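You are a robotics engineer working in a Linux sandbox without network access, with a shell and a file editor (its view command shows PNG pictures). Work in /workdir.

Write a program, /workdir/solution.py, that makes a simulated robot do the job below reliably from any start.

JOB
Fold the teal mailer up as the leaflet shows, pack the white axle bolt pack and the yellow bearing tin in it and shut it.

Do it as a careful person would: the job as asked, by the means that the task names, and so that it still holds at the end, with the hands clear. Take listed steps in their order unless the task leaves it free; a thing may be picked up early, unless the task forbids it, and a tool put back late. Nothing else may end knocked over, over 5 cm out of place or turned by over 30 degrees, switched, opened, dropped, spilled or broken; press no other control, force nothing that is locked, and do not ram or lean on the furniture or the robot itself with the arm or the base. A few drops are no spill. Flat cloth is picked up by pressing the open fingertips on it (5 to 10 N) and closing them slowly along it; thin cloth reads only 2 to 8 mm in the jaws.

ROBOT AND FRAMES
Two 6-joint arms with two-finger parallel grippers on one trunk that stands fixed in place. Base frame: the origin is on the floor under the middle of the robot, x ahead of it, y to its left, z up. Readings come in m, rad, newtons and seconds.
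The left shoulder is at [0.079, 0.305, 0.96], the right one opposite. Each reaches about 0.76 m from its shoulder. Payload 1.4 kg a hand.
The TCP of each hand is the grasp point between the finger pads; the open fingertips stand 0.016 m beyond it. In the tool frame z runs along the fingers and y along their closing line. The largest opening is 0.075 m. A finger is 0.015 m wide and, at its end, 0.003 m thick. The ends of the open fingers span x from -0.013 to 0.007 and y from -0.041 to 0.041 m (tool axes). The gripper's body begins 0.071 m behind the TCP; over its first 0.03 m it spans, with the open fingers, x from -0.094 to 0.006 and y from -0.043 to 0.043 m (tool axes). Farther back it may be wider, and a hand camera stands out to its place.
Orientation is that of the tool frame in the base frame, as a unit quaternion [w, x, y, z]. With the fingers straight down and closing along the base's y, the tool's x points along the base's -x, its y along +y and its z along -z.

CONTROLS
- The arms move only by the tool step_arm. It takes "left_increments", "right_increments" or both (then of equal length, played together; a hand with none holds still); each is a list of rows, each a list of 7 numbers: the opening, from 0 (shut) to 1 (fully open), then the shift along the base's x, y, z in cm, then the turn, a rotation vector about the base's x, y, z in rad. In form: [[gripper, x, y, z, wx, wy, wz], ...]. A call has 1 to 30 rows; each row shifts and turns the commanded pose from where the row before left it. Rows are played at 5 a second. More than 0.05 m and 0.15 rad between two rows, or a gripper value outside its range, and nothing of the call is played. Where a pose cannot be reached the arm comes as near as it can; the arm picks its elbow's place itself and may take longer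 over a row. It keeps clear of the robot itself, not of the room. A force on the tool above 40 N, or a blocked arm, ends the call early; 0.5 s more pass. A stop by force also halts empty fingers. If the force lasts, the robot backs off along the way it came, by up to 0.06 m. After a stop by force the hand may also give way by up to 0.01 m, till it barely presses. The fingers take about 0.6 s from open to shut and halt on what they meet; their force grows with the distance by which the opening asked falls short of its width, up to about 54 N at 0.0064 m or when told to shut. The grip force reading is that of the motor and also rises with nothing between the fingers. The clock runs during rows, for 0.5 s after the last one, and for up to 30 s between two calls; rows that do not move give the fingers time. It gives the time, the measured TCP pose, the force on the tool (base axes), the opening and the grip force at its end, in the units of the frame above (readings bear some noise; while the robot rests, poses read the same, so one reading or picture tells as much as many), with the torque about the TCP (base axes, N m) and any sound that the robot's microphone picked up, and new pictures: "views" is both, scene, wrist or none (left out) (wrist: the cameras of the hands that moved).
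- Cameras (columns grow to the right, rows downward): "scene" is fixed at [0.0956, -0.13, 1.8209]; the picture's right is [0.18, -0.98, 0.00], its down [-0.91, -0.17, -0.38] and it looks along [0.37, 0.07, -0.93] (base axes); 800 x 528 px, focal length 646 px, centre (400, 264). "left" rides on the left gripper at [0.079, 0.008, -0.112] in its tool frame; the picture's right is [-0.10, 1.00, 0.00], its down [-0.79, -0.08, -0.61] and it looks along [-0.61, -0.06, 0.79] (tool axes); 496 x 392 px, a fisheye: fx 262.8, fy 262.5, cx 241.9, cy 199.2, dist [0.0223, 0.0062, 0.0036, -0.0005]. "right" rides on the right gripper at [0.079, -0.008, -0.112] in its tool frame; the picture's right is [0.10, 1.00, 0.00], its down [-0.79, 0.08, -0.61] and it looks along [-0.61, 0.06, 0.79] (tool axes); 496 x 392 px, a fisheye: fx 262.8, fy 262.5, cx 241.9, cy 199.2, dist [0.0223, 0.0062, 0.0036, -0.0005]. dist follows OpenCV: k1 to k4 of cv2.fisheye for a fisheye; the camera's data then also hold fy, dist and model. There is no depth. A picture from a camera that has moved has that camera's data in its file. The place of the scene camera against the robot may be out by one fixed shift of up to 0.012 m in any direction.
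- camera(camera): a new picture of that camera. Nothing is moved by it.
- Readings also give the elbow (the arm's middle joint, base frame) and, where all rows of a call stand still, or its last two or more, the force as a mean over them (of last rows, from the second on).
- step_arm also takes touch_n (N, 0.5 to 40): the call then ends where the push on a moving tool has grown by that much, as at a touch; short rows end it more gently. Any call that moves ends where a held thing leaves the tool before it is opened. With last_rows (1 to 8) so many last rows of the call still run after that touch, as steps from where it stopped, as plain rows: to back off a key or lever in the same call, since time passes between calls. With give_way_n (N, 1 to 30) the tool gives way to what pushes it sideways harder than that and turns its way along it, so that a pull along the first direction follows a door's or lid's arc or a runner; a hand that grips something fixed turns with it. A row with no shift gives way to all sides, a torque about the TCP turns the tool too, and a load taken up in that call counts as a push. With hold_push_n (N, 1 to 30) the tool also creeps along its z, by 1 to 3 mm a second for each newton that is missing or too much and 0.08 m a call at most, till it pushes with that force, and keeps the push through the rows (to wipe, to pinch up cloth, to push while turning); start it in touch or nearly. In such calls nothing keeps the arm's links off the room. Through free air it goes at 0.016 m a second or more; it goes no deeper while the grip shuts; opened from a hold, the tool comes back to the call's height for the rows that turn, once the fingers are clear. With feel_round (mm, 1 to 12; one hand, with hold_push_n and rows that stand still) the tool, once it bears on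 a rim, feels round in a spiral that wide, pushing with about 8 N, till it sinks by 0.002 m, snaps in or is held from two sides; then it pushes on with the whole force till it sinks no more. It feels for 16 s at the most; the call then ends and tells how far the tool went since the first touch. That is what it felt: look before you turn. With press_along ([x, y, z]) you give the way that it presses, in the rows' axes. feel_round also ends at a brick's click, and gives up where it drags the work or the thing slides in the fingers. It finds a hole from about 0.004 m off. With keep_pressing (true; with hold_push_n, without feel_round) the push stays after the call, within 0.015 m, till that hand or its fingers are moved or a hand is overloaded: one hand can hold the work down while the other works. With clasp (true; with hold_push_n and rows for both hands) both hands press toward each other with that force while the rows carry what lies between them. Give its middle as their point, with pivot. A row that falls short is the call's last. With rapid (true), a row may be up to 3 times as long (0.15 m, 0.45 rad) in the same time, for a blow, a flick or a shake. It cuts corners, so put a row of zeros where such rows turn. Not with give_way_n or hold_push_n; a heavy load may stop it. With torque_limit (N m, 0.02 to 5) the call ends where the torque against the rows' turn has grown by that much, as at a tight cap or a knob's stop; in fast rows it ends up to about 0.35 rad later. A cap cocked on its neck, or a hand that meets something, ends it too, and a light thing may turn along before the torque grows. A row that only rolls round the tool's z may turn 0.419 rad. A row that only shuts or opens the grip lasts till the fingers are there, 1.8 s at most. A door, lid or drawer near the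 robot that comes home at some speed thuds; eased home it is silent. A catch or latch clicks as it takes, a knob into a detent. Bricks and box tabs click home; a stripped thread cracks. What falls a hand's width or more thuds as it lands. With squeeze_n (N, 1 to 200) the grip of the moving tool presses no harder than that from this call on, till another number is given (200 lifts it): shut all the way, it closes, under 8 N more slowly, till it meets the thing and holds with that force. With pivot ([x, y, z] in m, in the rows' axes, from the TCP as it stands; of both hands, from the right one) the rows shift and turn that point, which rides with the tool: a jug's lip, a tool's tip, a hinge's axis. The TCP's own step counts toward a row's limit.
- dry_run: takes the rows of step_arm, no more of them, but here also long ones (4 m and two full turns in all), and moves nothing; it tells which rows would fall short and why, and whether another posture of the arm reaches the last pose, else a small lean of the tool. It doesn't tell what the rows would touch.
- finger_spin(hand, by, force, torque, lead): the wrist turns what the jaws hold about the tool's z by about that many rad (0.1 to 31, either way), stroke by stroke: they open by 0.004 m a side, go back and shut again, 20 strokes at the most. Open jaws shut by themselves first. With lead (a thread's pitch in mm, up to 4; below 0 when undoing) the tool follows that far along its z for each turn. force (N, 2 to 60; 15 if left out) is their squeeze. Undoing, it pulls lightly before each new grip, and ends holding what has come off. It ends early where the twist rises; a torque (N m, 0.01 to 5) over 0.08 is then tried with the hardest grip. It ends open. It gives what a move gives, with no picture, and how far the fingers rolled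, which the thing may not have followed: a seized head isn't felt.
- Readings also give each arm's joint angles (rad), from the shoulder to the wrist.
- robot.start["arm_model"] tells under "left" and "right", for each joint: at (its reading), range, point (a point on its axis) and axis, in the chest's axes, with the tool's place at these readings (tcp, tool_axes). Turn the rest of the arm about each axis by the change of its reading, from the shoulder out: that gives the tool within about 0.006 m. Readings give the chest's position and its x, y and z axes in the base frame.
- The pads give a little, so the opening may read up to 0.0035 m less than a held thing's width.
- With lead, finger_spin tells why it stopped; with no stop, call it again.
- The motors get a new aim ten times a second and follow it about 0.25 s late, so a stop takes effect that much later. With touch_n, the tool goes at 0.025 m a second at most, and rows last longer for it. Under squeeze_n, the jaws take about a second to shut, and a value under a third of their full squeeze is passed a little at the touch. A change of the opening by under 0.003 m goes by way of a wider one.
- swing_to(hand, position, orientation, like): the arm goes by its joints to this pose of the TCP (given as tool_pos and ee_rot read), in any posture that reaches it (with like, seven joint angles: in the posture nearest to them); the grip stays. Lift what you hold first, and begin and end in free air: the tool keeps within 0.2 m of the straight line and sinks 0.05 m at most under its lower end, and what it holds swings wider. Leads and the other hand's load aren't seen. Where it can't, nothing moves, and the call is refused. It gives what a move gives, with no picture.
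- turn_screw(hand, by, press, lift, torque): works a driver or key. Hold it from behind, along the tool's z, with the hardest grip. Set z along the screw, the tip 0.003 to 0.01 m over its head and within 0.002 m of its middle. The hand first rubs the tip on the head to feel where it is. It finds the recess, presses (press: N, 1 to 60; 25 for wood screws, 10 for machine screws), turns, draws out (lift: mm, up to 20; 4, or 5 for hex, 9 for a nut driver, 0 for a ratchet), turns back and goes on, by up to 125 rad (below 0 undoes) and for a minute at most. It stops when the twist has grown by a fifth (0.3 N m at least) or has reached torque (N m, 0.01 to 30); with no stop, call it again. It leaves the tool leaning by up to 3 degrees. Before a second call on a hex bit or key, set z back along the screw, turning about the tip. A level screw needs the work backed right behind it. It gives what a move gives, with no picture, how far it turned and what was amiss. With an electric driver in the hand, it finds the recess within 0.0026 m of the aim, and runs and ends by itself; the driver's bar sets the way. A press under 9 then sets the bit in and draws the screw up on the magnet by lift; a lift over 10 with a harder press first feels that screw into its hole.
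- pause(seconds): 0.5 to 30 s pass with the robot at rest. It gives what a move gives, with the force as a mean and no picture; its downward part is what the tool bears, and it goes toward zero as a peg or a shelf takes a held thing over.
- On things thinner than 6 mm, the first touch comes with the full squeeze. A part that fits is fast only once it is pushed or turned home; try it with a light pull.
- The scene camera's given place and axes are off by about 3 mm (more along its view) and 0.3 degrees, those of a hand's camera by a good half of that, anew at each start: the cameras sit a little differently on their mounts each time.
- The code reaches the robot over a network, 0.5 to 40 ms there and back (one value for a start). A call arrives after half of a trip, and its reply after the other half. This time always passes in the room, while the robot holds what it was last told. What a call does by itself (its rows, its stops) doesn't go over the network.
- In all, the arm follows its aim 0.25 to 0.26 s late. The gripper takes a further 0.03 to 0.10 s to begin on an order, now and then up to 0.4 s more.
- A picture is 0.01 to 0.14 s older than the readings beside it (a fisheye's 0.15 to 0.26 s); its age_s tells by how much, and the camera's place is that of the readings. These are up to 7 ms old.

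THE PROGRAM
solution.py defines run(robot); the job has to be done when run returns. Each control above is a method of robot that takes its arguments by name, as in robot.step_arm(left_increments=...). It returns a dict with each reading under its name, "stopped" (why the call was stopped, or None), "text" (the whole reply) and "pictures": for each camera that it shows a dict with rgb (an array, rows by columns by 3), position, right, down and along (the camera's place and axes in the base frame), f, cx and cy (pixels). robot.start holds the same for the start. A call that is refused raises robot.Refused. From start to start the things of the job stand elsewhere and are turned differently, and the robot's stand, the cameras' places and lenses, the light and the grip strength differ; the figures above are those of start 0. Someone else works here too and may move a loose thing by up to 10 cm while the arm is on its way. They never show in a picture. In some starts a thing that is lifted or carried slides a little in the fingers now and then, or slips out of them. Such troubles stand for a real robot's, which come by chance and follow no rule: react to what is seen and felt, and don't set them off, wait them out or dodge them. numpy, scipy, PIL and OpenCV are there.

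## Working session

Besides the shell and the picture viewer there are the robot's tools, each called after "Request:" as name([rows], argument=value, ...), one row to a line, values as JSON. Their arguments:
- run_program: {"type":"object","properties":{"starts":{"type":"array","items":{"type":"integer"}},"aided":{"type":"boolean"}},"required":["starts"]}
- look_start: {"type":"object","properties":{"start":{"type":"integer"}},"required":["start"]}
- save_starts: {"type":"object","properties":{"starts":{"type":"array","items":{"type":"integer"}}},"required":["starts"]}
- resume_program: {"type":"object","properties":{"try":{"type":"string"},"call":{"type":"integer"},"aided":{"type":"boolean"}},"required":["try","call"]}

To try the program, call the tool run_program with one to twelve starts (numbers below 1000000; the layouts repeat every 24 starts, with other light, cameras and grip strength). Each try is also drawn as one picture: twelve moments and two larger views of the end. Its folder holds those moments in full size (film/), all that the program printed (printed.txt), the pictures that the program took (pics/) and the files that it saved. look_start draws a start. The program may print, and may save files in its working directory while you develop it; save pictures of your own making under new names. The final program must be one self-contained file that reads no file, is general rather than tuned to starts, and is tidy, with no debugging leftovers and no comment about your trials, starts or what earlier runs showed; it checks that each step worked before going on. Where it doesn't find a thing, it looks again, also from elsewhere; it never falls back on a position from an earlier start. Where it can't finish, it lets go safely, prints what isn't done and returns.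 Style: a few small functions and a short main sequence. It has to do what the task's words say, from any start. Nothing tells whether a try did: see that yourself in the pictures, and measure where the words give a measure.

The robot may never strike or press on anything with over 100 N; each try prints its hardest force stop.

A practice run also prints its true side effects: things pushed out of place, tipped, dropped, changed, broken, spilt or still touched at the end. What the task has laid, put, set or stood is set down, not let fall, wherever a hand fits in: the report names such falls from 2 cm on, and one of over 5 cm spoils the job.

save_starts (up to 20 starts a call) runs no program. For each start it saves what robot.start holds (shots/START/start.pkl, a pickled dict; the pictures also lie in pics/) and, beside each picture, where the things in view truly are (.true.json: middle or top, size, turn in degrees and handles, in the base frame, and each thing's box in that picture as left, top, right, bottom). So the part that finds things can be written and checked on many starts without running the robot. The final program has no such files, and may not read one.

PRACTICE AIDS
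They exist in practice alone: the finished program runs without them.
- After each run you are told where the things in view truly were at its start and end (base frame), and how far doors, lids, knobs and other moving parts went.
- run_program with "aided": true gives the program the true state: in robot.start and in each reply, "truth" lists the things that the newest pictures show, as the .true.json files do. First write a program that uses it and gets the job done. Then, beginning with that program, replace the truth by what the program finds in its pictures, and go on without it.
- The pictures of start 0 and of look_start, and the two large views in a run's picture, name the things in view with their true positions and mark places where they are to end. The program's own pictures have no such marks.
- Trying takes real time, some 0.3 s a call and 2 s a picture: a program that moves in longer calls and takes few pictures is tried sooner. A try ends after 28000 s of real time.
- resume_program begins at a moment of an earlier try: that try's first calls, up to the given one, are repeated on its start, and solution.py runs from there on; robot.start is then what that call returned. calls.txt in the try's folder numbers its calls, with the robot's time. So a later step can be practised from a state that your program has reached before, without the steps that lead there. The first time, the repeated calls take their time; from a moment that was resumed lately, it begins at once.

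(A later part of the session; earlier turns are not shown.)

```bash
cd /workdir; cat src/10_geometry.py src/20_arms.py
```

```text
import re
from typing import NamedTuple

import cv2
import numpy as np
from scipy.linalg import block_diag
from scipy.spatial.transform import Rotation

# Lengths are in mm and angles in degrees; only the Arms class speaks the robot's units.
# The box frame sits on the table under the middle of the mailer's floor:
# u runs to the right side wall, v to the lid, w up.
U, V, W = np.eye(3)
HANDS = ("left", "right")
SIDE = {"left": -1, "right": 1}
TABLE = 740.0
CARD = 3.0
JAW = 75.0
TIP = 16.0


# ---------------------------------------------------------------- geometry

def unit(v):
    v = np.asarray(v, float)
    return v / np.linalg.norm(v)


def sin(a):
    return np.sin(np.radians(a))


def cos(a):
    return np.cos(np.radians(a))


def wrap(a, period=360):
    return (a + period / 2) % period - period / 2


def pose(R=np.eye(3), p=(0, 0, 0)):
    T = np.eye(4)
    T[:3, :3], T[:3, 3] = R, p
    return T


def turn(axis, angle, about=(0, 0, 0)):
    """The rotation by angle round the line through about."""
    x, y, z = unit(axis)
    K = np.array([[0, -z, y], [z, 0, -x], [-y, x, 0]])
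    R = np.eye(3) + sin(angle) * K + (1 - cos(angle)) * K @ K
    return pose(R, about - R @ about)


def shift(*p):
    return pose(p=np.ravel(p))


def inverse(T):
    return pose(T[:3, :3].T, -T[:3, :3].T @ T[:3, 3])


def apply(T, points):
    return np.asarray(points, float) @ T[:3, :3].T + T[:3, 3]


def on_table(x, y, yaw):
    return shift(x, y, TABLE) @ turn(W, yaw)


def yaw_of(T):
    return np.degrees(np.arctan2(T[1, 0], T[0, 0]))


def rotvec(R):
    return Rotation.from_matrix(R[:3, :3]).as_rotvec()


def nudged(T, twist):
    """T shifted by twist[:3] and turned in place by the rotation vector twist[3:]."""
    return pose(Rotation.from_rotvec(twist[3:], degrees=True).as_matrix() @ T[:3, :3], T[:3, 3] + twist[:3])


def difference(A, B):
    """The twist that takes B to A."""
    return np.r_[A[:3, 3] - B[:3, 3], np.degrees(rotvec(A @ inverse(B)))]


# ---------------------------------------------------------------- the mailer

def mirrored(half):
    return half + [(-u, v) for u, v in half[::-1]]


def build_panels():
    """name: (parent, a point of the crease, the way outward, outline), all as the blank lies flat."""
    panels = {
        "floor": (None, (0, 0), (0, 1), mirrored([(98, -61.5), (98, 61.5)])),
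        "front": ("floor", (0, -61.5), (0, -1),
                  mirrored([(0.1, -110), (7.5, -113), (11, -120.5), (95, -120.5), (95, -61.5)])),
        "back": ("floor", (0, 61.5), (0, 1), mirrored([(95, 61.5), (95, 120.5)])),
        "lid": ("back", (0, 120.5), (0, 1), mirrored([(88.5, 120.5), (88.5, 240)])),
        "tuck": ("lid", (0, 240), (0, 1),
                 mirrored([(82.5, 240), (82.5, 273), (80, 282.5), (72.5, 290), (63, 292.5)])),
    }
    ear = [(95, 64.5), (152, 64.5), (152, 102), (129, 116), (95, 118.5)]
    wing = [(87, 122.5), (99, 127), (112, 138), (126, 154), (137.5, 175), (137.5, 217), (87, 234)]
    for side, s in SIDE.items():
        for name, parent, u0, outline in (
                ("front ear", "front", 95, [(u, -v) for u, v in ear]),
                ("back ear", "back", 95, ear),
                ("wing", "lid", 87, wing),
                ("outer", "floor", 98, [(98, -61.5), (157.3, -61.5), (157.3, 61.5), (98, 61.5)]),
                ("top", side + " outer", 157.3, [(157.3, -58.5), (164, -58.5), (164, 58.5), (157.3, 58.5)]),
                ("inner", side + " top", 164, [(164, -58), (221.5, -55), (221.5, 55), (164, 58)])):
            panels[f"{side} {name}"] = (parent, (s * u0, 0), (s, 0), [(s * u, v) for u, v in outline])
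    return panels


PANELS = build_panels()


def panel_poses(folds):
    """For each panel the map from the flat blank (w = 0 in the middle of the card) to the box frame."""
    poses = {"floor": shift(0, 0, CARD / 2)}
    for name, (parent, crease, out, _) in PANELS.items():
        if parent:
            poses[name] = poses[parent] @ turn((out[1], -out[0], 0), folds.get(name, 0), np.array([*crease, 0.]))
    return poses


# ---------------------------------------------------------------- the arms

JOINT_LOW = np.array([-2.58, -1.53, .035, -1.535, .035, -2.059])
JOINT_HIGH = np.array([3.01, 2.059, 3.05, 1.535, 3.106, 2.059])
JOINT_STIFFNESS = (80, 80, 70, 13, 12, 12)
LEAST_CHANGE = 3.1  # a smaller change of the opening would go by way of a wider one


def joints(hand, T):
    """The joint angles (rad) for a tool pose and the places of elbow and wrist, or None."""
    s, x, z = -SIDE[hand], T[:3, 0], T[:3, 2]
    upper, fore = 264.0, 252.2
    wrist, base = T[:3, 3] - 166 * z - 44.5 * x, np.array([60, 300 * s, 960.])
    swing = np.arctan2(wrist[1] - base[1], wrist[0] - base[0])
    out = np.array([np.cos(swing), np.sin(swing), 0])
    across = np.array([-out[1], out[0], 0])
    link = unit(z - across * (z @ across))
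    knuckle, shoulder = wrist - 74 * link, base + 20 * out
    reach, rise = (knuckle - shoulder) @ out, (knuckle - shoulder)[2]
    span = np.hypot(reach, rise)
    if span >= upper + fore:
        return None
    up = np.arctan2(rise, reach) + np.arccos(np.clip((upper ** 2 + span ** 2 - fore ** 2) / (2 * upper * span), -1, 1))
    elbow = shoulder + upper * (np.cos(up) * out + np.sin(up) * W)
    down = np.arctan2((knuckle - elbow)[2], (knuckle - elbow) @ out)
    x0 = np.cross(across, link)
    q = [-s * swing, np.pi / 2 - up, up - down + .2405,
         wrap(down - np.arctan2(link[2], link @ out), 2 * np.pi) - .2405,
         np.pi / 2 + s * np.arcsin(np.clip(z @ across, -1, 1)),
         -s * np.arctan2(x @ np.cross(z, x0), x @ x0)]
    return np.array(q), (elbow, knuckle, wrist)


def joint_room(hand, T):
    """How far (rad) the arm stays from its nearest joint limit at a tool pose."""
    found = joints(hand, T)
    return -9 if found is None else min((found[0] - JOINT_LOW).min(), (JOINT_HIGH - found[0]).min())


def joint_axes(hand, T):
    """Each joint's axis as (direction, point), from the shoulder to the wrist."""
    found = joints(hand, T)
    if found is None:
        return [(W, T[:3, 3])] * 6
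    elbow, knuckle, wrist = found[1]
    base = np.array([60, -300 * SIDE[hand], 960.])
    across = unit(np.cross(W, wrist - base))
    return [(W, base), (across, base), (across, elbow), (across, knuckle),
            (unit(np.cross(across, wrist - knuckle)), wrist), (T[:3, 2], wrist)]


def straining(hand, T, force, point):
    """What to command so that the soft arm stands at T and exerts force (N) at point."""
    twist = np.zeros(6)
    for (axis, origin), stiffness in zip(joint_axes(hand, T), JOINT_STIFFNESS):
        angle = np.cross(point - origin, force) @ axis / 1000 / stiffness
        twist += angle * np.r_[np.cross(axis, T[:3, 3] - origin), np.degrees(axis)]
    return nudged(T, twist)


def attitude(toward, lean, camera):
    """Fingers down, the hand leaning by lean to the azimuth toward, its camera to the azimuth camera."""
    upright = pose(np.array([[cos(camera), sin(camera), 0], [sin(camera), -cos(camera), 0], [0, 0, -1]]))
    return turn((-sin(toward), cos(toward), 0), lean) @ upright


def tip_at(point, A, offset=0.0):
    """The tool pose with attitude A whose fingertip, offset along the closing line, is at point."""
    return shift(point) @ A @ shift(0, -offset, -TIP)


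class Stop(NamedTuple):
    """A waypoint: the tool's pose, the opening, and the force (N) to exert at a point of the tool."""
    pose: np.ndarray
    opening: float = 0
    force: tuple = (0, 0, 0)
    point: tuple = (0, 0, TIP)

    def moved(self, T):
        return self._replace(pose=T @ self.pose, force=T[:3, :3] @ self.force)

    def plus(self, *force):
        return self._replace(force=np.add(self.force, force))

    def eased(self):
        return self._replace(force=(0, 0, 0))

    def raised(self, height):
        return self._replace(pose=shift(0, 0, height) @ self.pose, force=(0, 0, 0))

    def mirrored(self):
        flip_u, flip_y = np.diag([-1, 1, 1, 1]), np.diag([1, -1, 1, 1])
        return Stop(flip_u @ self.pose @ flip_y, self.opening, flip_u[:3, :3] @ self.force, flip_y[:3, :3] @ self.point)


def at(point, A, opening=0, finger=0, force=(0, 0, 0)):
    """The waypoint with a fingertip at point: finger is 1 or -1 along the closing line, or 0 for the middle."""
    offset = finger * opening / 2
    return Stop(tip_at(point, A, offset), opening, force, (0, offset, TIP))


def between(A, B, t):
    R = Rotation.from_rotvec(t * rotvec(B @ inverse(A))).as_matrix() @ A[:3, :3]
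    return pose(R, A[:3, 3] + t * (B[:3, 3] - A[:3, 3]))


class Arms:
    """Moves the hands along lists of (pose, opening) and keeps track of what was commanded."""

    def __init__(self, robot):
        self.robot, self.reply, self.resting, self.clicks = robot, robot.start, True, 0
        self.aim = {h: self.tool(h) for h in HANDS}
        self.opening = {h: min(JAW, self.width(h)) for h in HANDS}

    def tool(self, hand):
        w, x, y, z = self.reply[hand + "_ee_rot"]
        return pose(Rotation.from_quat([x, y, z, w]).as_matrix(), 1000 * np.array(self.reply[hand + "_tool_pos"]))

    def width(self, hand):
        return 1000 * self.reply[hand + "_width"]

    def push(self, hand):
        """The force (N) that the fingertips exert, from how far the joints have given way."""
        T = self.tool(hand)
        aimed, reached = joints(hand, self.aim[hand]), joints(hand, T)
        if aimed is None or reached is None:
            return np.zeros(3)
        tip = apply(T, (0, 0, TIP))
        levers = np.array([np.cross(axis, tip - origin) / 1000 for axis, origin in joint_axes(hand, T)])
        signs = SIDE[hand] ** np.array([1, 0, 0, 0, 1, 1])
        return np.linalg.lstsq(levers, JOINT_STIFFNESS * (aimed[0] - reached[0]) * signs, rcond=None)[0]

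    def rows(self, ways, step):
        """Cuts the ways into short steps; the hands pass their waypoints together."""
        rows = {h: [(self.aim[h], self.opening[h])] for h in ways}
        for i in range(max(map(len, ways.values()))):
            goals = {h: way[i] if i < len(way) else rows[h][-1] for h, way in ways.items()}
            legs = [difference(T, rows[h][-1][0]) for h, (T, _) in goals.items()]
            n = int(max(max(np.linalg.norm(d[:3]) / step, np.linalg.norm(d[3:]) / min(8, .38 * step)) for d in legs)) + 1
            for h, (T, opening) in goals.items():
                start, before = rows[h][-1]
                opening = before if abs(opening - before) < LEAST_CHANGE else opening
                rows[h] += [(between(start, T, (k + 1) / n), opening) for k in range(n)]
        return {h: r[1:] for h, r in rows.items()}

    def increments(self, hand, rows):
        before = [self.aim[hand]] + [T for T, _ in rows]
        steps = [(difference(T, A), opening) for (T, opening), A in zip(rows, before)]
        return [[float(opening / JAW), *map(float, d[:3] / 10), *map(float, np.radians(d[3:]))] for d, opening in steps]

    def move(self, ways, step=35, **options):
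        """Plays the ways, step mm a row; tells whether they were played to the end."""
        rows, retries = self.rows(ways, step), 3
        while any(rows.values()):
            self.reply = self.robot.step_arm(**{h + "_increments": self.increments(h, r[:30]) for h, r in rows.items()},
                                             **options)
            text, self.resting = self.reply["text"], False
            self.clicks += text.count("click")
            cut = re.search(r"(?:stopped in|out of reach[^\n]*?) row (\d+)", text)
            played = int(cut.group(1)) if cut else 30
            lost = [h for h in rows if self.reply["stopped"] or f"{h} hand out of reach" in text]
            if "out of reach" in text:
                self.wait(.6)
            for h, r in rows.items():
                self.aim[h], self.opening[h] = r[:played][-1]
                rows[h] = r[played:]
            self.aim.update({h: self.tool(h) for h in lost})
            if lost:
                retries -= 1
                if retries < 0 or "left the tool" not in text:
                    return False
                rows = self.rows({h: r or [ways[h][-1]] for h, r in rows.items()}, step)
        return True

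    def wait(self, seconds):
        self.reply, self.resting = self.robot.pause(seconds=seconds), True

    def settle(self):
        if not self.resting:
            self.wait(.6)
```

```bash
cd /workdir; cat src/30_vision.py src/35_plan.py
```

```text
# ---------------------------------------------------------------- pictures

class View:
    """One picture with its camera."""

    def __init__(self, picture):
        self.camera = pose(np.c_[picture["right"], picture["down"], picture["along"]],
                           1000 * np.array(picture["position"]))
        self.focal = np.array([picture["f"], picture.get("fy", picture["f"])])
        self.centre = np.array([picture["cx"], picture["cy"]]) - .5
        self.lens = picture.get("dist")
        self.rgb = cv2.GaussianBlur(picture["rgb"].astype(np.float32), (0, 0), .7)
        r, g, b = np.moveaxis(self.rgb, 2, 0)
        self.teal = (g - r) / (g + r + 12)
        self.light = np.log(g + b + 12)
        self.hidden = np.zeros(g.shape, np.uint8)

    def bend(self, angle):
        k, t = self.lens, angle ** 2
        return angle * (1 + t * (k[0] + t * (k[1] + t * (k[2] + t * k[3]))))

    def pixels(self, points):
        q = apply(inverse(self.camera), points)
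        if self.lens is None:
            return self.centre + self.focal * q[..., :2] / np.maximum(q[..., 2:], 1)
        radius = np.linalg.norm(q[..., :2], axis=-1, keepdims=True) + 1e-9
        return self.centre + self.focal * q[..., :2] / radius * self.bend(np.arctan2(radius, q[..., 2:]))

    def rays(self, pixels):
        q = (np.asarray(pixels, float) - self.centre) / self.focal
        ahead = np.ones_like(q[..., :1])
        if self.lens is not None:
            angle = radius = np.linalg.norm(q, axis=-1, keepdims=True) + 1e-9
            for _ in range(5):
                angle = angle * radius / self.bend(angle)
            q, ahead = q / radius * np.sin(angle), np.cos(angle)
        return np.concatenate([q, ahead], -1) @ self.camera[:3, :3].T

    def sample(self, image, pixels, outside=0):
        at = np.asarray(pixels, np.float32).reshape(len(pixels), -1, 2)
        how = cv2.INTER_NEAREST if image.dtype == np.uint8 else cv2.INTER_LINEAR
        found = cv2.remap(image, at, None, how, borderMode=cv2.BORDER_CONSTANT, borderValue=outside)
        return found.reshape(np.shape(pixels)[:-1] + image.shape[2:])

    def hide(self, points):
        """Marks what lies behind the convex hull of the points as unknown."""
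        points = points[apply(inverse(self.camera), points)[:, 2] > 5]
        if len(points) > 2:
            cv2.fillConvexPoly(self.hidden, cv2.convexHull(np.int32(self.pixels(points).clip(-3000, 3000))), 1)


def block(x, y, z):
    return np.array([(a, b, c) for a in np.linspace(*x, 3) for b in np.linspace(*y, 3) for c in np.linspace(*z, 3)])


def hide_hand(view, hand, T, width, own):
    """Hides the hand and its arm in the view; own tells that the camera rides on this hand."""
    m = 1.5 if own else 8
    for s in (-1, 1):
        levels = [block((back - m, 6 + m), (s * (width / 2 - m), s * (width / 2 + thick + m)), (z + m, z + m))
                  for z, back, thick in ((16, -3, 1), (9, -11, 4), (-24, -38, 14), (-66, -97, 27))]
        for lower, upper in zip(levels, levels[1:]):
            view.hide(apply(T, np.vstack([lower, upper])))
    for y in range(-45, 45, 15):
        view.hide(apply(T, block((-100 - m, 6 + m), (y - m, y + 15 + m), (-100, -66 + m))))
    found = None if own else joints(hand, T)
    if found:
        elbow, knuckle, wrist = found[1]
        ball = block((-38, 38), (-38, 38), (-38, 38))
        view.hide(apply(T, block((-20, 105), (-25, 25), (-140, -95))))
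        chain = [np.array([80, -300 * SIDE[hand], 960]), elbow, knuckle, wrist, apply(T, [-44, 0, -100])]
        for a, b in zip(chain, chain[1:]):
            view.hide(np.vstack([a + ball, (a + b) / 2 + ball, b + ball]))


# ---------------------------------------------------------------- the mailer in pictures

NAMES = list(PANELS)
REACHES = (30, 20, 14, 9, 6, 4, 3, 3)


def build_outline(spacing=4.0):
    """Points along all panel borders: place, way along, way out, panel; and a map of the flat blank."""
    place, along, out, owner = [], [], [], []
    flat = np.full((1000, 1000), -1, np.int8)
    for k, (_, _, _, outline) in enumerate(PANELS.values()):
        corners = np.array(outline, float)
        cv2.fillPoly(flat, [np.int32(8 * (2 * corners + (500, 300)))], k, shift=3)
        hand = np.sign(cv2.contourArea(np.float32(corners), True))
        for a, b in zip(corners, np.roll(corners, -1, 0)):
            n = int(np.linalg.norm(b - a) / spacing)
            for t in (np.arange(n) + .5) / max(n, 1):
                d = unit(b - a)
                place.append([*(a + t * (b - a)), 0])
                along.append([*d, 0])
                out.append([hand * d[1], -hand * d[0], 0])
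                owner.append(k)
    return np.array(place), np.array(along), np.array(out), np.array(owner), flat


EDGE_PLACE, EDGE_ALONG, EDGE_OUT, EDGE_OWNER, FLAT = build_outline()
CARRIES = np.eye(len(NAMES), dtype=bool)
for child, name in enumerate(NAMES[1:], 1):
    CARRIES[:, child] |= CARRIES[:, NAMES.index(PANELS[name][0])]


def panel_at(places):
    """The panel at each place of the flat blank, or -1."""
    cell = np.rint((2 * places[:, :2] + (500, 300)).clip(0, 999)).astype(int)
    return FLAT[cell[:, 1], cell[:, 0]]


def placed_panels(view, box, folds):
    """The pose of each panel's face that is turned to the camera, and which face it is (1: inner)."""
    poses = [box @ T for T in panel_poses(folds).values()]
    faces = np.array([np.sign((view.camera[:3, 3] - T[:3, 3]) @ T[:3, 2]) for T in poses])
    return np.array([T @ shift(0, 0, f * CARD / 2) for T, f in zip(poses, faces)]), faces


def cast(view, poses, pixels):
    """The panel that each pixel shows, or -1."""
    rays = view.rays(pixels)
    seen, depth = np.full(len(rays), -1), np.full(len(rays), np.inf)
    for k, T in enumerate(poses):
        eye, way = apply(inverse(T), view.camera[:3, 3]), rays @ T[:3, :3]
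        t = -eye[2] / np.where(way[:, 2] == 0, 1e-9, way[:, 2])
        hit = (t > 0) & (t < depth) & (panel_at(eye + t[:, None] * way) == k)
        seen[hit], depth[hit] = k, t[hit]
    return seen


def visible_edges(view, box, folds):
    """The border points in sight: place, pixel, pixel normal, panel, and the panel beyond (-1: none)."""
    poses, faces = placed_panels(view, box, folds)
    R = poses[EDGE_OWNER, :3, :3]
    place = np.einsum("nij,nj->ni", R, EDGE_PLACE) + poses[EDGE_OWNER, :3, 3]
    pixel = view.pixels(place)
    along, out = (view.pixels(place + np.einsum("nij,nj->ni", R, way)) - pixel for way in (EDGE_ALONG, EDGE_OUT))
    normal = along[:, ::-1] * (1, -1) / (np.linalg.norm(along, axis=1, keepdims=True) + 1e-9)
    normal *= np.sign((normal * out).sum(1, keepdims=True))
    keep = view.sample(view.hidden, pixel, 1) == 0
    place, pixel, normal, owner = place[keep], pixel[keep], normal[keep], EDGE_OWNER[keep]
    if not keep.any():
        return place, pixel, normal, owner, owner
    inner, beyond, farther = cast(view, poses, np.vstack([pixel + d * normal for d in (-1.5, 2, 6)])).reshape(3, -1)
    beyond = np.where(beyond < 0, farther, beyond)
    facing = poses[:, :3, 2] * faces[:, None]
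    alike = (beyond >= 0) & (faces[owner] == faces[beyond]) & ((facing[owner] * facing[beyond]).sum(1) > cos(25))
    keep = (inner == owner) & ~alike
    return place[keep], pixel[keep], normal[keep], owner[keep], beyond[keep]


def edge_strengths(view, pixel, normal, beyond, reach):
    """How much each step along the normals, up to reach pixels, looks like the border: 0 to 1."""
    line = pixel[:, None] + np.arange(-reach - 3, reach + 4)[:, None] * normal[:, None]
    teal, light = view.sample(view.teal, line), view.sample(view.light, line)
    covered = view.sample(view.hidden, line, 1) > 0
    inside, outside = teal[:, :-6], teal[:, 6:]
    rim = (teal[:, 2:-4] - teal[:, 4:-2]) / .12 * (outside < .09)
    step = abs(light[:, 2:-4] - light[:, 4:-2] + light[:, 1:-5] - light[:, 5:-1]) / .4 * (outside > .09)
    strength = np.where(beyond[:, None] < 0, rim, step) * (inside > .12) * ~(covered[:, :-6] | covered[:, 6:])
    return strength.clip(0, None)


def find_edges(view, pixel, normal, beyond, reach):
    """How far along its normal each border point truly lies, and the trust in it."""
    strength = edge_strengths(view, pixel, normal, beyond, reach)
    steps = np.arange(-reach, reach + 1)
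    peak = (strength >= np.roll(strength, 1, 1)) & (strength >= np.roll(strength, -1, 1))
    best = (np.minimum(strength, 1) * peak * (1 - .5 * abs(steps) / reach) + .01 * strength).argmax(1)
    a, b, c = (strength[np.arange(len(best)), (best + d).clip(0, 2 * reach)] for d in (-1, 0, 1))
    offset = steps[best] + ((c - a) / (2 * np.maximum(2 * b - a - c, 1e-6))).clip(-.5, .5)
    return offset, np.where(b > .25, np.minimum(b, 1), 0) * np.where(beyond < 0, 1, .5)


def fit_mailer(view, box, folds, spread, loose, reaches):
    """Draws the model onto the picture's edges.

    spread is the covariance of the box's shift and turn, loose tells how far each crease may be off.
    Gives the box, the folds, the share of outline points that fit, and what the picture tells of the box.
    """
    folds, creases = dict(folds), [NAMES.index(n) for n in loose]
    prior = block_diag(np.linalg.inv(spread), *[d ** -2. for d in loose.values()])
    moved = np.zeros(len(prior))
    for reach in reaches:
        place, pixel, normal, owner, beyond = visible_edges(view, box, folds)
        if len(place) < 12:
            return box, folds, 0.0, np.zeros((6, 6))
        offset, trust = find_edges(view, pixel, normal, beyond, reach)
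        trust = trust * np.where(beyond < 0, 1, min(1, (6 / reach) ** 2))
        pull = np.stack([((view.pixels(place + e) - pixel) * normal).sum(1) for e in np.eye(3)], 1)
        columns = [pull, np.radians(np.cross(place - box[:3, 3], pull))]
        poses = panel_poses(folds)
        for k in creases:
            _, crease, out, _ = PANELS[NAMES[k]]
            T = box @ poses[NAMES[k]]
            swing = np.cross(T[:3, :3] @ (out[1], -out[0], 0), place - apply(T, [*crease, 0]))
            columns.append(np.radians((swing * pull).sum(1) * CARRIES[k, owner])[:, None])
        J, change = np.hstack(columns), np.zeros(len(prior))
        for scale in np.geomspace(reach, max(reach / 5, .8), 6):
            weight = trust / (1 + ((offset - J @ change) / scale) ** 2) ** 2 / (3 * scale) ** 2
            known = (J.T * weight) @ J + prior
            change = np.linalg.solve(known, (J.T * weight) @ offset - prior @ moved)
        moved += change
        box = nudged(box, change[:6])
        for k, d in zip(creases, change[6:]):
            folds[NAMES[k]] = folds.get(NAMES[k], 0) + d
    fits = (trust > 0) & (abs(offset - J @ change) < 1.6)
    share = fits[beyond < 0].sum() / ((beyond < 0).sum() + 10)
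    return box, folds, share, np.linalg.inv(np.linalg.inv(known)[:6, :6]) - prior[:6, :6]


def cover(view, box, folds):
    """By how many the teal pixels under the model outnumber the others."""
    shape = np.zeros_like(view.hidden)
    for k, T in enumerate(panel_poses(folds).values()):
        cv2.fillPoly(shape, [np.int32(view.pixels(apply(box @ T, EDGE_PLACE[EDGE_OWNER == k])).round())], 1)
    under = (shape > 0) & (view.hidden == 0)
    return 2 * np.count_nonzero(view.teal[under] > .09) - np.count_nonzero(under)


def scan_crease(view, box, folds, name):
    """The crease's angle that explains the picture best; the expected one where it shows no difference."""
    angles = folds.get(name, 0) + np.arange(-120, 121, 5)
    angles = angles[(angles > -25) & (angles < 125)]
    scores = [cover(view, box, {**folds, name: a}) - .4 * abs(a - folds.get(name, 0)) for a in angles]
    return angles[np.argmax(scores)]


# ---------------------------------------------------------------- maps of the table

class Item(NamedTuple):
    name: str
    hand: str
    colour: str
    outline: list
    height: float

    @property
    def solid(self):
        return np.array([(x, y, z) for x, y in self.outline for z in (0, self.height)])


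PACK = Item("white axle bolt pack", "right", "red", mirrored([(45, -22), (45, 22)]), 22)
TIN = Item("yellow bearing tin", "left", "yellow", [(27.5 * cos(a), 27.5 * sin(a)) for a in range(0, 360, 20)], 21)
GRID = 2.0
MAP_X, MAP_Y = np.arange(100, 900, GRID), np.arange(-760, 640, GRID)


def panel_solids(folds):
    return [apply(T, [(u, v, 0) for u, v in PANELS[name][3]]) for name, T in panel_poses(folds).items()]


class Map:
    """A picture redrawn onto the table top, with its colours told apart from that of the wood."""

    def __init__(self, view):
        self.eye = view.camera[:3, 3]
        x, y = np.meshgrid(MAP_X, MAP_Y, indexing="ij")
        pixels = view.pixels(np.dstack([x, y, 0 * x + TABLE]))
        self.seen = view.sample(view.hidden, pixels, 1) == 0
        r, g, b = np.moveaxis(np.log(view.sample(view.rgb, pixels) + 6), 2, 0)
        warm = self.seen & (r > g) & (g > b + .18)
        red, yellow = (c - np.median(c[warm] if warm.any() else c) for c in (r - g, g - b))
        self.teal = view.sample(view.teal, pixels) > .08
        self.wood = (red < .2) & (yellow > -.13) & (yellow < .25) & ~self.teal
        self.marks = {"red": red > .33, "yellow": (yellow > .35) & (red < .25)}

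    def front_edge(self):
        """The x at which the table top begins."""
        bare = (self.seen & ~self.teal)[:, abs(MAP_Y) < 420]
        share = (self.wood[:, abs(MAP_Y) < 420] & bare).sum(1) / (bare.sum(1) + 1)
        return MAP_X[np.cumsum((share - .5) * bare.any(1))[MAP_X < 450].argmin()]

    def silhouette(self, solids, place, half):
        shape = np.zeros((2 * half + 1, 2 * half + 1), np.uint8)
        for solid in solids:
            rays = apply(on_table(*place), solid) - self.eye
            shadow = self.eye[:2] + rays[:, :2] * (TABLE - self.eye[2]) / np.minimum(rays[:, 2:], -1)
            corners = ((shadow - place[:2])[:, ::-1] / GRID + half).clip(-999, 999)
            cv2.fillConvexPoly(shape, cv2.convexHull(np.int32(8 * corners)), 1, shift=3)
        return shape

    def match(self, mask, solids, around, radius, yaws):
        """How well (up to 1) and at which x, y and yaw the solids' silhouette covers the mask best."""
        score = np.float32(np.where(mask, 1, -1) * self.seen)
        near = np.hypot(MAP_X[:, None] - around[0], MAP_Y - around[1]) < radius
        half = int(max(np.linalg.norm(solid, axis=1).max() for solid in solids) / GRID) + 20
        best = (-1, np.array([*around, 0]))
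        for yaw in yaws:
            shape = self.silhouette(solids, np.array([*around, yaw]), half)
            template = 2 * np.float32(shape) - cv2.dilate(shape, np.ones((9, 9)))
            fit = near * cv2.filter2D(score, -1, template, borderType=cv2.BORDER_CONSTANT) / abs(template).sum()
            i, j = np.unravel_index(fit.argmax(), fit.shape)
            if fit[i, j] > best[0]:
                best = (fit[i, j], np.array([MAP_X[i], MAP_Y[j], yaw]))
        return best

    def mailer(self, folds, around, radius, yaws):
        solids = panel_solids(folds)
        _, place = self.match(self.teal, solids, around, radius, yaws)
        quality, place = self.match(self.teal, solids, place[:2], 40, place[2] + np.arange(-4, 5))
        return place if quality > .4 else None

    def item(self, item):
        """The item's x, y and yaw, or None."""
        marks = cv2.morphologyEx(np.uint8(self.marks[item.colour] & self.seen), cv2.MORPH_CLOSE, np.ones((9, 9)))
        _, _, stats, centres = cv2.connectedComponentsWithStats(marks)
        seeds = [(MAP_X[int(i)], MAP_Y[int(j)]) for (j, i), area in zip(centres[1:], stats[1:, 4])
                 if area * GRID ** 2 > (150 if item is PACK else 1200) and 230 < MAP_X[int(i)] < 780]
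        mask, yaws = ~self.wood & ~self.teal, np.arange(0, 180, 6) if item is PACK else [0]
        fits = [self.match(mask, [item.solid], seed, 45, yaws) for seed in seeds]
        fits = [self.match(mask, [item.solid], p[:2], 12, p[2] + np.arange(-4, 5, 2)) for _, p in fits]
        quality, place = max(fits, key=lambda fit: fit[0], default=(0, None))
        self.quality = quality  # dev
        return place if quality > .6 else None
```

```bash
cd /workdir; cat src/40_cell.py src/50_touch.py src/55_arrange.py
```

```text
# ---------------------------------------------------------------- what is known of hands and mailer

# One Kalman filter holds each arm's errors (joint zeros, foot, camera seat),
# the scene camera's shift, and the mailer's x, y and yaw.
ARM_SPREAD = [.6, .6, .8, 3.5, 2.5, 4.5, 12, 12, 8, 2, 2, 2]
PART = {"left": slice(0, 12), "right": slice(12, 24), "scene": slice(24, 27), "mailer": slice(27, 30)}
PICTURE_NOISE = np.diag([1, 1, 1, .3, .3, .3]) ** 2
TOP = shift(0, 0, TABLE)


class Trouble(Exception):
    """A step has failed for good."""


class Cell:
    """The robot and the mailer: moves in true poses and learns from every picture."""

    def __init__(self, arms):
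        self.arms, self.folds, self.edge, self.load = arms, {}, None, None
        self.state = np.zeros(30)
        self.spread = np.diag(np.array(2 * ARM_SPREAD + [8, 8, 8, 1, 1, 1], float) ** 2)
        for hand in HANDS:
            T = tip_at((400, -200 * SIDE[hand], 850), attitude(0, 0, 180))
            self.learn(self.effect(hand, T, T[:3, 3])[:3], np.zeros(3), np.eye(3) / 5 ** 2)

    @property
    def place(self):
        return self.state[PART["mailer"]]

    @property
    def box(self):
        return on_table(*self.place)

    @property
    def bench(self):
        """The x at which the mailer is worked on."""
        return max(398, self.edge + 100)

    def effect(self, hand, T, about):
        """How the arm's errors shift and turn the hand's camera round a point."""
        H = np.zeros((6, len(self.state)))
        turns = [np.r_[np.radians(np.cross(axis, about - point)), axis] for axis, point in joint_axes(hand, T)]
        H[:, PART[hand]] = np.c_[np.transpose(turns), np.eye(6, 3), np.r_[T[:3, :3], np.zeros((3, 3))]]
        return H

    def learn(self, H, miss, known):
        gain = self.spread @ H.T @ np.linalg.solve(known @ H @ self.spread @ H.T + np.eye(len(H)), known)
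        self.state = self.state + gain @ miss
        self.spread = self.spread - gain @ H @ self.spread

    def truly(self, hand, T):
        """Where the tool is when it reads T."""
        errors = self.state[PART[hand]]
        for (axis, point), angle in list(zip(joint_axes(hand, T), errors))[::-1]:
            T = turn(axis, angle, point) @ T
        return shift(errors[6:9]) @ T

    def reading_for(self, hand, wanted):
        T = wanted
        for _ in range(3):
            T = nudged(T, difference(wanted, self.truly(hand, T)))
        return T

    def tool(self, hand):
        return self.truly(hand, self.arms.tool(hand))

    def command(self, hand, stop):
        T = self.reading_for(hand, stop.pose)
        return straining(hand, T, stop.force, apply(T, stop.point)), stop.opening

    def go(self, ways, step=35, frame=None, **options):
        """Moves the hands along lists of waypoints, which are given in the box frame unless another is named."""
        frame = self.box if frame is None else frame
        return self.arms.move({h: [self.command(h, stop.moved(frame)) for stop in way] for h, way in ways.items()},
                              step, **options)

    def grip(self, hand, opening, **options):
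        self.arms.move({hand: [(self.arms.aim[hand], opening)]}, **options)

    def view(self, camera):
        self.arms.settle()
        view = View(self.arms.robot.camera(camera=camera)["pictures"][camera])
        seat = shift(self.state[PART[camera]][-3:])
        if camera in HANDS:
            seat = self.tool(camera) @ seat @ inverse(self.arms.tool(camera))
        view.camera = seat @ view.camera
        for hand in HANDS:
            hide_hand(view, hand, self.tool(hand), self.arms.width(hand), hand == camera)
        return view

    def moved(self, distance, angle, place=None):
        """Notes that the mailer may have moved by about so much, from its last place or from the given one."""
        part = PART["mailer"]
        self.state[part] = self.place if place is None else place
        self.spread[part, part] += np.diag([distance, distance, angle]) ** 2

    def look(self, camera, loose={}, doubted=()):
        """Fits the mailer in a new picture, with these creases loose or in doubt; tells whether it fits."""
        view, box, folds = self.view(camera), self.box, dict(self.folds)
        for name in doubted:
            folds[name] = scan_crease(view, box, folds, name)
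        if camera in HANDS:
            H, noise = -self.effect(camera, self.arms.tool(camera), box[:3, 3]), PICTURE_NOISE
        else:
            H, noise = -np.eye(6, 3) @ np.eye(30)[PART["scene"]], 4 * PICTURE_NOISE
        H[:, PART["mailer"]] = np.eye(6)[:, (0, 1, 5)]
        expected = H @ self.spread @ H.T + 6 * PICTURE_NOISE
        loose = {**dict.fromkeys(doubted, 5), **loose}
        seen, folds, share, known = fit_mailer(view, box, folds, expected, loose, REACHES[2 * (camera == "scene"):])
        self.note(camera, view, seen, folds, share)  # dev
        if share > .5:
            whole = difference(seen, box)
            miss = whole + np.linalg.solve(known + 1e-6 * np.eye(6), np.linalg.solve(expected, whole))
            self.learn(H, miss, np.linalg.solve(known @ noise + np.eye(6), known))
            self.folds = folds
        return share > .5

    def track(self, camera, loose={}, doubted=()):
        """Like look, but searches for the mailer where it has gone from its place."""
        if self.look(camera, loose, doubted):
            return
        for other in ("scene", *HANDS):
            found = Map(self.view(other)).mailer(self.folds, self.place[:2], 150, self.place[2] + np.arange(-48, 49, 6))
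            if found is not None:
                self.moved(8, 3, found)
                if self.look(camera, loose, doubted) or self.look(other, loose, doubted):
                    return
        raise Trouble("the mailer does not look as it should")

    def angle(self, camera, name, loose={}):
        """Measures a crease, whatever its angle may be."""
        self.track(camera, loose, [name])
        return self.folds[name]

    def note(self, *what):  # dev
        pass  # dev


# ---------------------------------------------------------------- fingers on card

def finger_corners(opening, finger):
    """Points along the edges of one finger, or of both for finger 0, in the tool frame."""
    up = np.arange(0, 61, 2.)
    back, thick = (np.interp(up, (0, 10, 20, 40, 60), t) for t in ((-4, -13, -22, -38, -58), (3, 5, 7, 11, 17)))
    sides = [s * (opening / 2 + thick) for s in (-1, 1)] if finger == 0 else \
        [finger * (opening / 2 + t) for t in (0 * thick, thick)]
    return np.vstack([np.c_[x, y, TIP - up] for x in (back, 0 * up + 6) for y in sides])


def pushing(panel, folds, place, A, opening=0, finger=0, newtons=0, gap=0):
    """The waypoint at which a finger rests against a panel's outer face, its tip at that place of the blank."""
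    T, tip = panel_poses(folds)[panel], np.array([0, finger * opening / 2, TIP])
    corners = finger_corners(opening, finger)
    local = apply(A, corners - tip) @ T[:3, :3] + (*place, 0)
    height = np.where(panel_at(local) >= 0, local[:, 2], -99)
    point = apply(T, (*place, -CARD / 2 - gap - height.max()))
    return Stop(shift(point - apply(A, tip)) @ A, opening, newtons * T[:3, 2], corners[height.argmax()])


def scooping(panel, folds, place, A, opening, finger, depth, newtons):
    """The waypoint at which a panel's edge lies on the pad, depth from the fingertip."""
    T = panel_poses(folds)[panel]
    contact, normal = np.array([0, finger * opening / 2, TIP - depth]), -finger * A[:3, 1]
    force = normal * newtons / max(normal @ T[:3, 2], .6)
    return Stop(shift(apply(T, (*place, -CARD / 2)) - apply(A, contact)) @ A, opening, force, contact)


def holding(place, A, opening=0, newtons=20):
    """The waypoint at which the fingertips press the card onto the table."""
    lowest = apply(A, finger_corners(opening, 0) - (0, 0, TIP))[:, 2].min()
    return at((*place, CARD - lowest), A, opening, 0, (0, 0, -newtons))


def press_down(cell, hand, hold):
    cell.go({hand: [hold.raised(10)]})
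    cell.go({hand: [hold.raised(-2), hold]}, step=8)


def lift_off(cell, hand, hold, height=90):
    cell.go({hand: [hold.raised(-2), hold.raised(height)]}, step=20)


def sided(hand, *stops):
    """Waypoints laid out for the right hand on the right side, for this hand on its own side."""
    return [stop if hand == "right" else stop.mirrored() for stop in stops]


def other(hand):
    return HANDS[hand == "left"]


BESIDE = at((170, -40, 120), attitude(-10, 25, -45), 36)


def stand_by(cell, hands=HANDS):
    cell.go({hand: sided(hand, BESIDE) for hand in hands})


def until(done, action, what, tries=3):
    """Repeats an action till its result is there."""
    for _ in range(tries):
        action()
        if done():
            return
    raise Trouble(what)


# ---------------------------------------------------------------- finding and carrying

ASIDE = {"left": 370, "right": -540}


def rest(cell, places=ASIDE, x=250):
    """Takes the hands, open and fingers down, high above the table's front edge at these y."""
    cell.go({hand: [at((x, y, 215), attitude(0, 0, 180), JAW)] for hand, y in places.items()}, frame=TOP)


def search(cell, hands):
    """Maps of the table from one viewpoint after another."""
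    yield Map(cell.view("scene"))
    for share, x in ((1, 250), (.4, 270), (.75, 330)):
        rest(cell, {hand: share * ASIDE[hand] for hand in hands}, x)
        for camera in ("scene", *hands):
            yield Map(cell.view(camera))


def survey(cell):
    """Finds the table's edge and the blank, and has both hands learn their errors by looking at it."""
    rest(cell)
    for table in search(cell, HANDS):
        cell.edge = cell.edge or table.front_edge()
        place = table.mailer({}, (450, -50), 330, np.arange(0, 360, 6))
        if place is not None:
            cell.moved(20, 3, place)
            return calibrate(cell, 150)
    raise Trouble("the teal mailer was not found")


def calibrate(cell, height):
    for toward, lean, camera in ((-30, 5, -50), (0, 25, -80), (-70, 20, -10)):
        x, y = np.clip(cell.place[:2], (390, -70), (460, 70))
        stop = at((140, -20, height), attitude(toward, lean, camera), JAW)
        cell.go({hand: sided(hand, stop) for hand in HANDS}, frame=on_table(x, y, -90))
        for hand in HANDS:
            cell.track(hand)
    cell.look("scene")


def find(cell, item):
    for table in search(cell, [item.hand]):
        place = table.item(item)
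        if place is not None:
            return place
    raise Trouble(f"the {item.name} was not found")


def grasping(x, y, camera, floor=0):
    """The waypoint at which the fingers are round an item, leaning to the camera's side to clear the open lid."""
    return at((x - 3 * cos(camera), y - 3 * sin(camera), floor + 8), attitude(camera, 28, camera), JAW)


def homeward(hand, point):
    """The azimuth and the distance from a point to the foot of the hand's arm."""
    x, y = np.array([60, -300 * SIDE[hand]]) - point[:2]
    return np.degrees(np.arctan2(y, x)), np.hypot(x, y)


def grasp_of(item, place):
    home, _ = homeward(item.hand, place)
    return grasping(*place[:2], home + (wrap(place[2] - home, 180) if item is PACK else 0))


def holds(cell, hand):
    return cell.arms.width(hand) > 15


def pick(cell, item):
    """Goes over the item, looks at it from there and grips it; gives the grasp."""
    hand, place = item.hand, find(cell, item)
    for _ in range(6):
        grasp = grasp_of(item, place)
        cell.go({hand: [grasp.raised(130), grasp.raised(80)]}, frame=TOP)
        seen = Map(cell.view(hand)).item(item)
        if seen is not None and np.linalg.norm(seen[:2] - place[:2]) < 25:
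            grasp = grasp_of(item, seen)
            cell.go({hand: [grasp.raised(40), grasp]}, step=20, frame=TOP)
            cell.say(f"at {item.name[0]} {seen}", [hand])  # dev
            cell.grip(hand, 0, squeeze_n=200)
            grasp = grasp._replace(opening=0)
            cell.go({hand: [grasp.raised(14)]}, step=10, frame=TOP)
            if holds(cell, hand):
                cell.load = hand, grasp
                return grasp
            cell.go({hand: [grasp._replace(opening=JAW).raised(h) for h in (14, 14, 130)]}, frame=TOP)
            seen = None
        place = find(cell, item) if seen is None else seen
    raise Trouble(f"the {item.name} could not be gripped")


def set_down(cell, hand, grasp, frame):
    """Lowers what the hand holds till it stands, lets go and rises."""
    cell.go({hand: [grasp._replace(opening=0).raised(h) for h in (8, -2, -2)]}, step=8, frame=frame)
    cell.say("down", [hand])  # dev
    free = grasp._replace(opening=min(JAW, cell.arms.width(hand) + 16))
    cell.go({hand: [free.raised(h) for h in (0, 0, 0, 0, 25, 50, 115)]}, frame=frame)
    cell.load = None


def parking(cell, item):
    """Where an item is out of the way of the blank and of the arms while they fold it."""
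    return np.array((cell.bench, -505) if item is PACK else (cell.bench + 180, 390))


def park(cell, item):
    hand, spot = item.hand, parking(cell, item)
    for _ in range(4):
        if np.linalg.norm(find(cell, item)[:2] - spot) < 30:
            return
        grasp = pick(cell, item)
        x, y = apply(grasp.pose, (0, 0, TIP))[:2]
        way = [grasping(spot[0], y, 180) if item is PACK else grasping(x, spot[1], 180), grasping(*spot, 180)]
        cell.go({hand: [stop._replace(opening=0).raised(14) for stop in way]}, step=25, frame=TOP)
        set_down(cell, hand, way[-1], TOP)
        rest(cell, {hand: ASIDE[hand] * .6})
    raise Trouble(f"the {item.name} could not be set aside")


def stow(cell, item):
    """Sets the item on the mailer's floor, on its hand's side."""
    hand = item.hand
    inside = grasping(36 * SIDE[hand], 5, -90, CARD)._replace(opening=0)
    beside = inside.moved(shift(SIDE[hand] * 160, -10, -CARD))
    for _ in range(4):
        pick(cell, item)
        cell.track("scene")
        cell.go({hand: [beside.raised(14)]}, step=25)
        cell.load = hand, beside.moved(inverse(TOP) @ cell.box)
        cell.track("scene")
        place = None
        if holds(cell, hand):
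            cell.go({hand: [beside.raised(82), inside.raised(79), inside.raised(8)]}, step=25)
            set_down(cell, hand, inside, cell.box)
            place = Map(cell.view(hand)).item(item)
            cell.say(f"packed {place}", [hand])  # dev
        cell.go({hand: [beside.raised(130)._replace(opening=JAW)]})
        place = find(cell, item) if place is None else place
        if (abs(apply(inverse(cell.box), (*place[:2], TABLE))[:2]) < (80, 50)).all():
            return
    raise Trouble(f"the {item.name} is not in the mailer")


# ---------------------------------------------------------------- laying the blank straight

MIDDLE = np.array([0, 86, 0])
PADS = [(0, 264, CARD)] + [(s * u, v, CARD) for s in (-1, 1) for u, v in ((193, 0), (123, -86), (123, 86), (108, 192), (55, -90))]


def stroke(cell, goal, angle):
    """The blank's poses while it turns by up to angle toward the goal, and the best two places to press it at."""
    left = wrap(goal[2] - cell.place[2])
    start = apply(cell.box, MIDDLE)
    end = apply(on_table(*goal), MIDDLE) if abs(left) < angle else np.array([max(408, cell.edge + 145), 0, TABLE])
    poses = [shift(start + t * (end - start)) @ turn(W, cell.place[2] + t * np.clip(left, -angle, angle)) @ shift(-MIDDLE)
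             for t in np.linspace(0, 1, 5)]
    x, y = np.moveaxis([apply(T, PADS)[:, :2] for T in poses], 2, 0)
    room = np.minimum(x - max(cell.edge + 20, 260), 660 - x).min(0)
    apart = (y[:, :, None] - y[:, None]).min(0) - 170
    margin = np.minimum(np.minimum(room[:, None], room), apart / 2) + apart / 20
    pair = np.unravel_index(margin.argmax(), margin.shape)
    return margin.max(), poses, dict(zip(HANDS, pair))


def reaching(hand, point):
    """Fingers down, the hand leaning toward its arm's foot the more the farther the point is."""
    home, distance = homeward(hand, point)
    return attitude(home, np.interp(distance, (330, 640), (0, 36)), 180)


def drag(cell, poses, pads):
    """Presses a fingertip of each hand on the blank and slides it through the poses."""
    ways = {}
    for hand, pad in pads.items():
        path = np.array([apply(T, PADS[pad]) for T in poses])
        pull = 3.5 * (path[-1] - path[0]) / max(np.linalg.norm(path[-1] - path[0]), 15)
        ways[hand] = [at(p, reaching(hand, p), force=pull * (i > 0) + (0, 0, -9)) for i, p in enumerate(path)]
    world = np.eye(4)
    cell.go({hand: [way[0].raised(90), way[0].raised(12)] for hand, way in ways.items()}, frame=world)
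    cell.go({hand: [way[0].raised(0), way[0]] for hand, way in ways.items()}, step=8, frame=world)
    cell.say("pressed")  # dev
    cell.go({hand: way[1:] + way[-1:] for hand, way in ways.items()}, step=14, frame=world)
    cell.say("dragged")  # dev
    cell.go({hand: [way[-1]._replace(force=(0, 0, -4)), way[-1].raised(10), way[-1].raised(90)]
             for hand, way in ways.items()}, frame=world)
    cell.moved(10, 4, (*poses[-1][:2, 3], yaw_of(poses[-1])))


def lay_straight(cell):
    """Slides and turns the blank until its front wall faces the robot."""
    goal = np.array([max(cell.bench + 8, cell.edge + 130), 0, -90])
    for _ in range(10):
        cell.track("scene")
        if np.linalg.norm(cell.place[:2] - goal[:2]) < 16 and abs(wrap(cell.place[2] - goal[2])) < 5:
            return calibrate(cell, 90)
        plans = [stroke(cell, goal, angle) for angle in (62, 45, 30)]
        drag(cell, *next((plan for plan in plans if plan[0] > 10), plans[-1])[1:])
    raise Trouble("the blank could not be laid straight")
```

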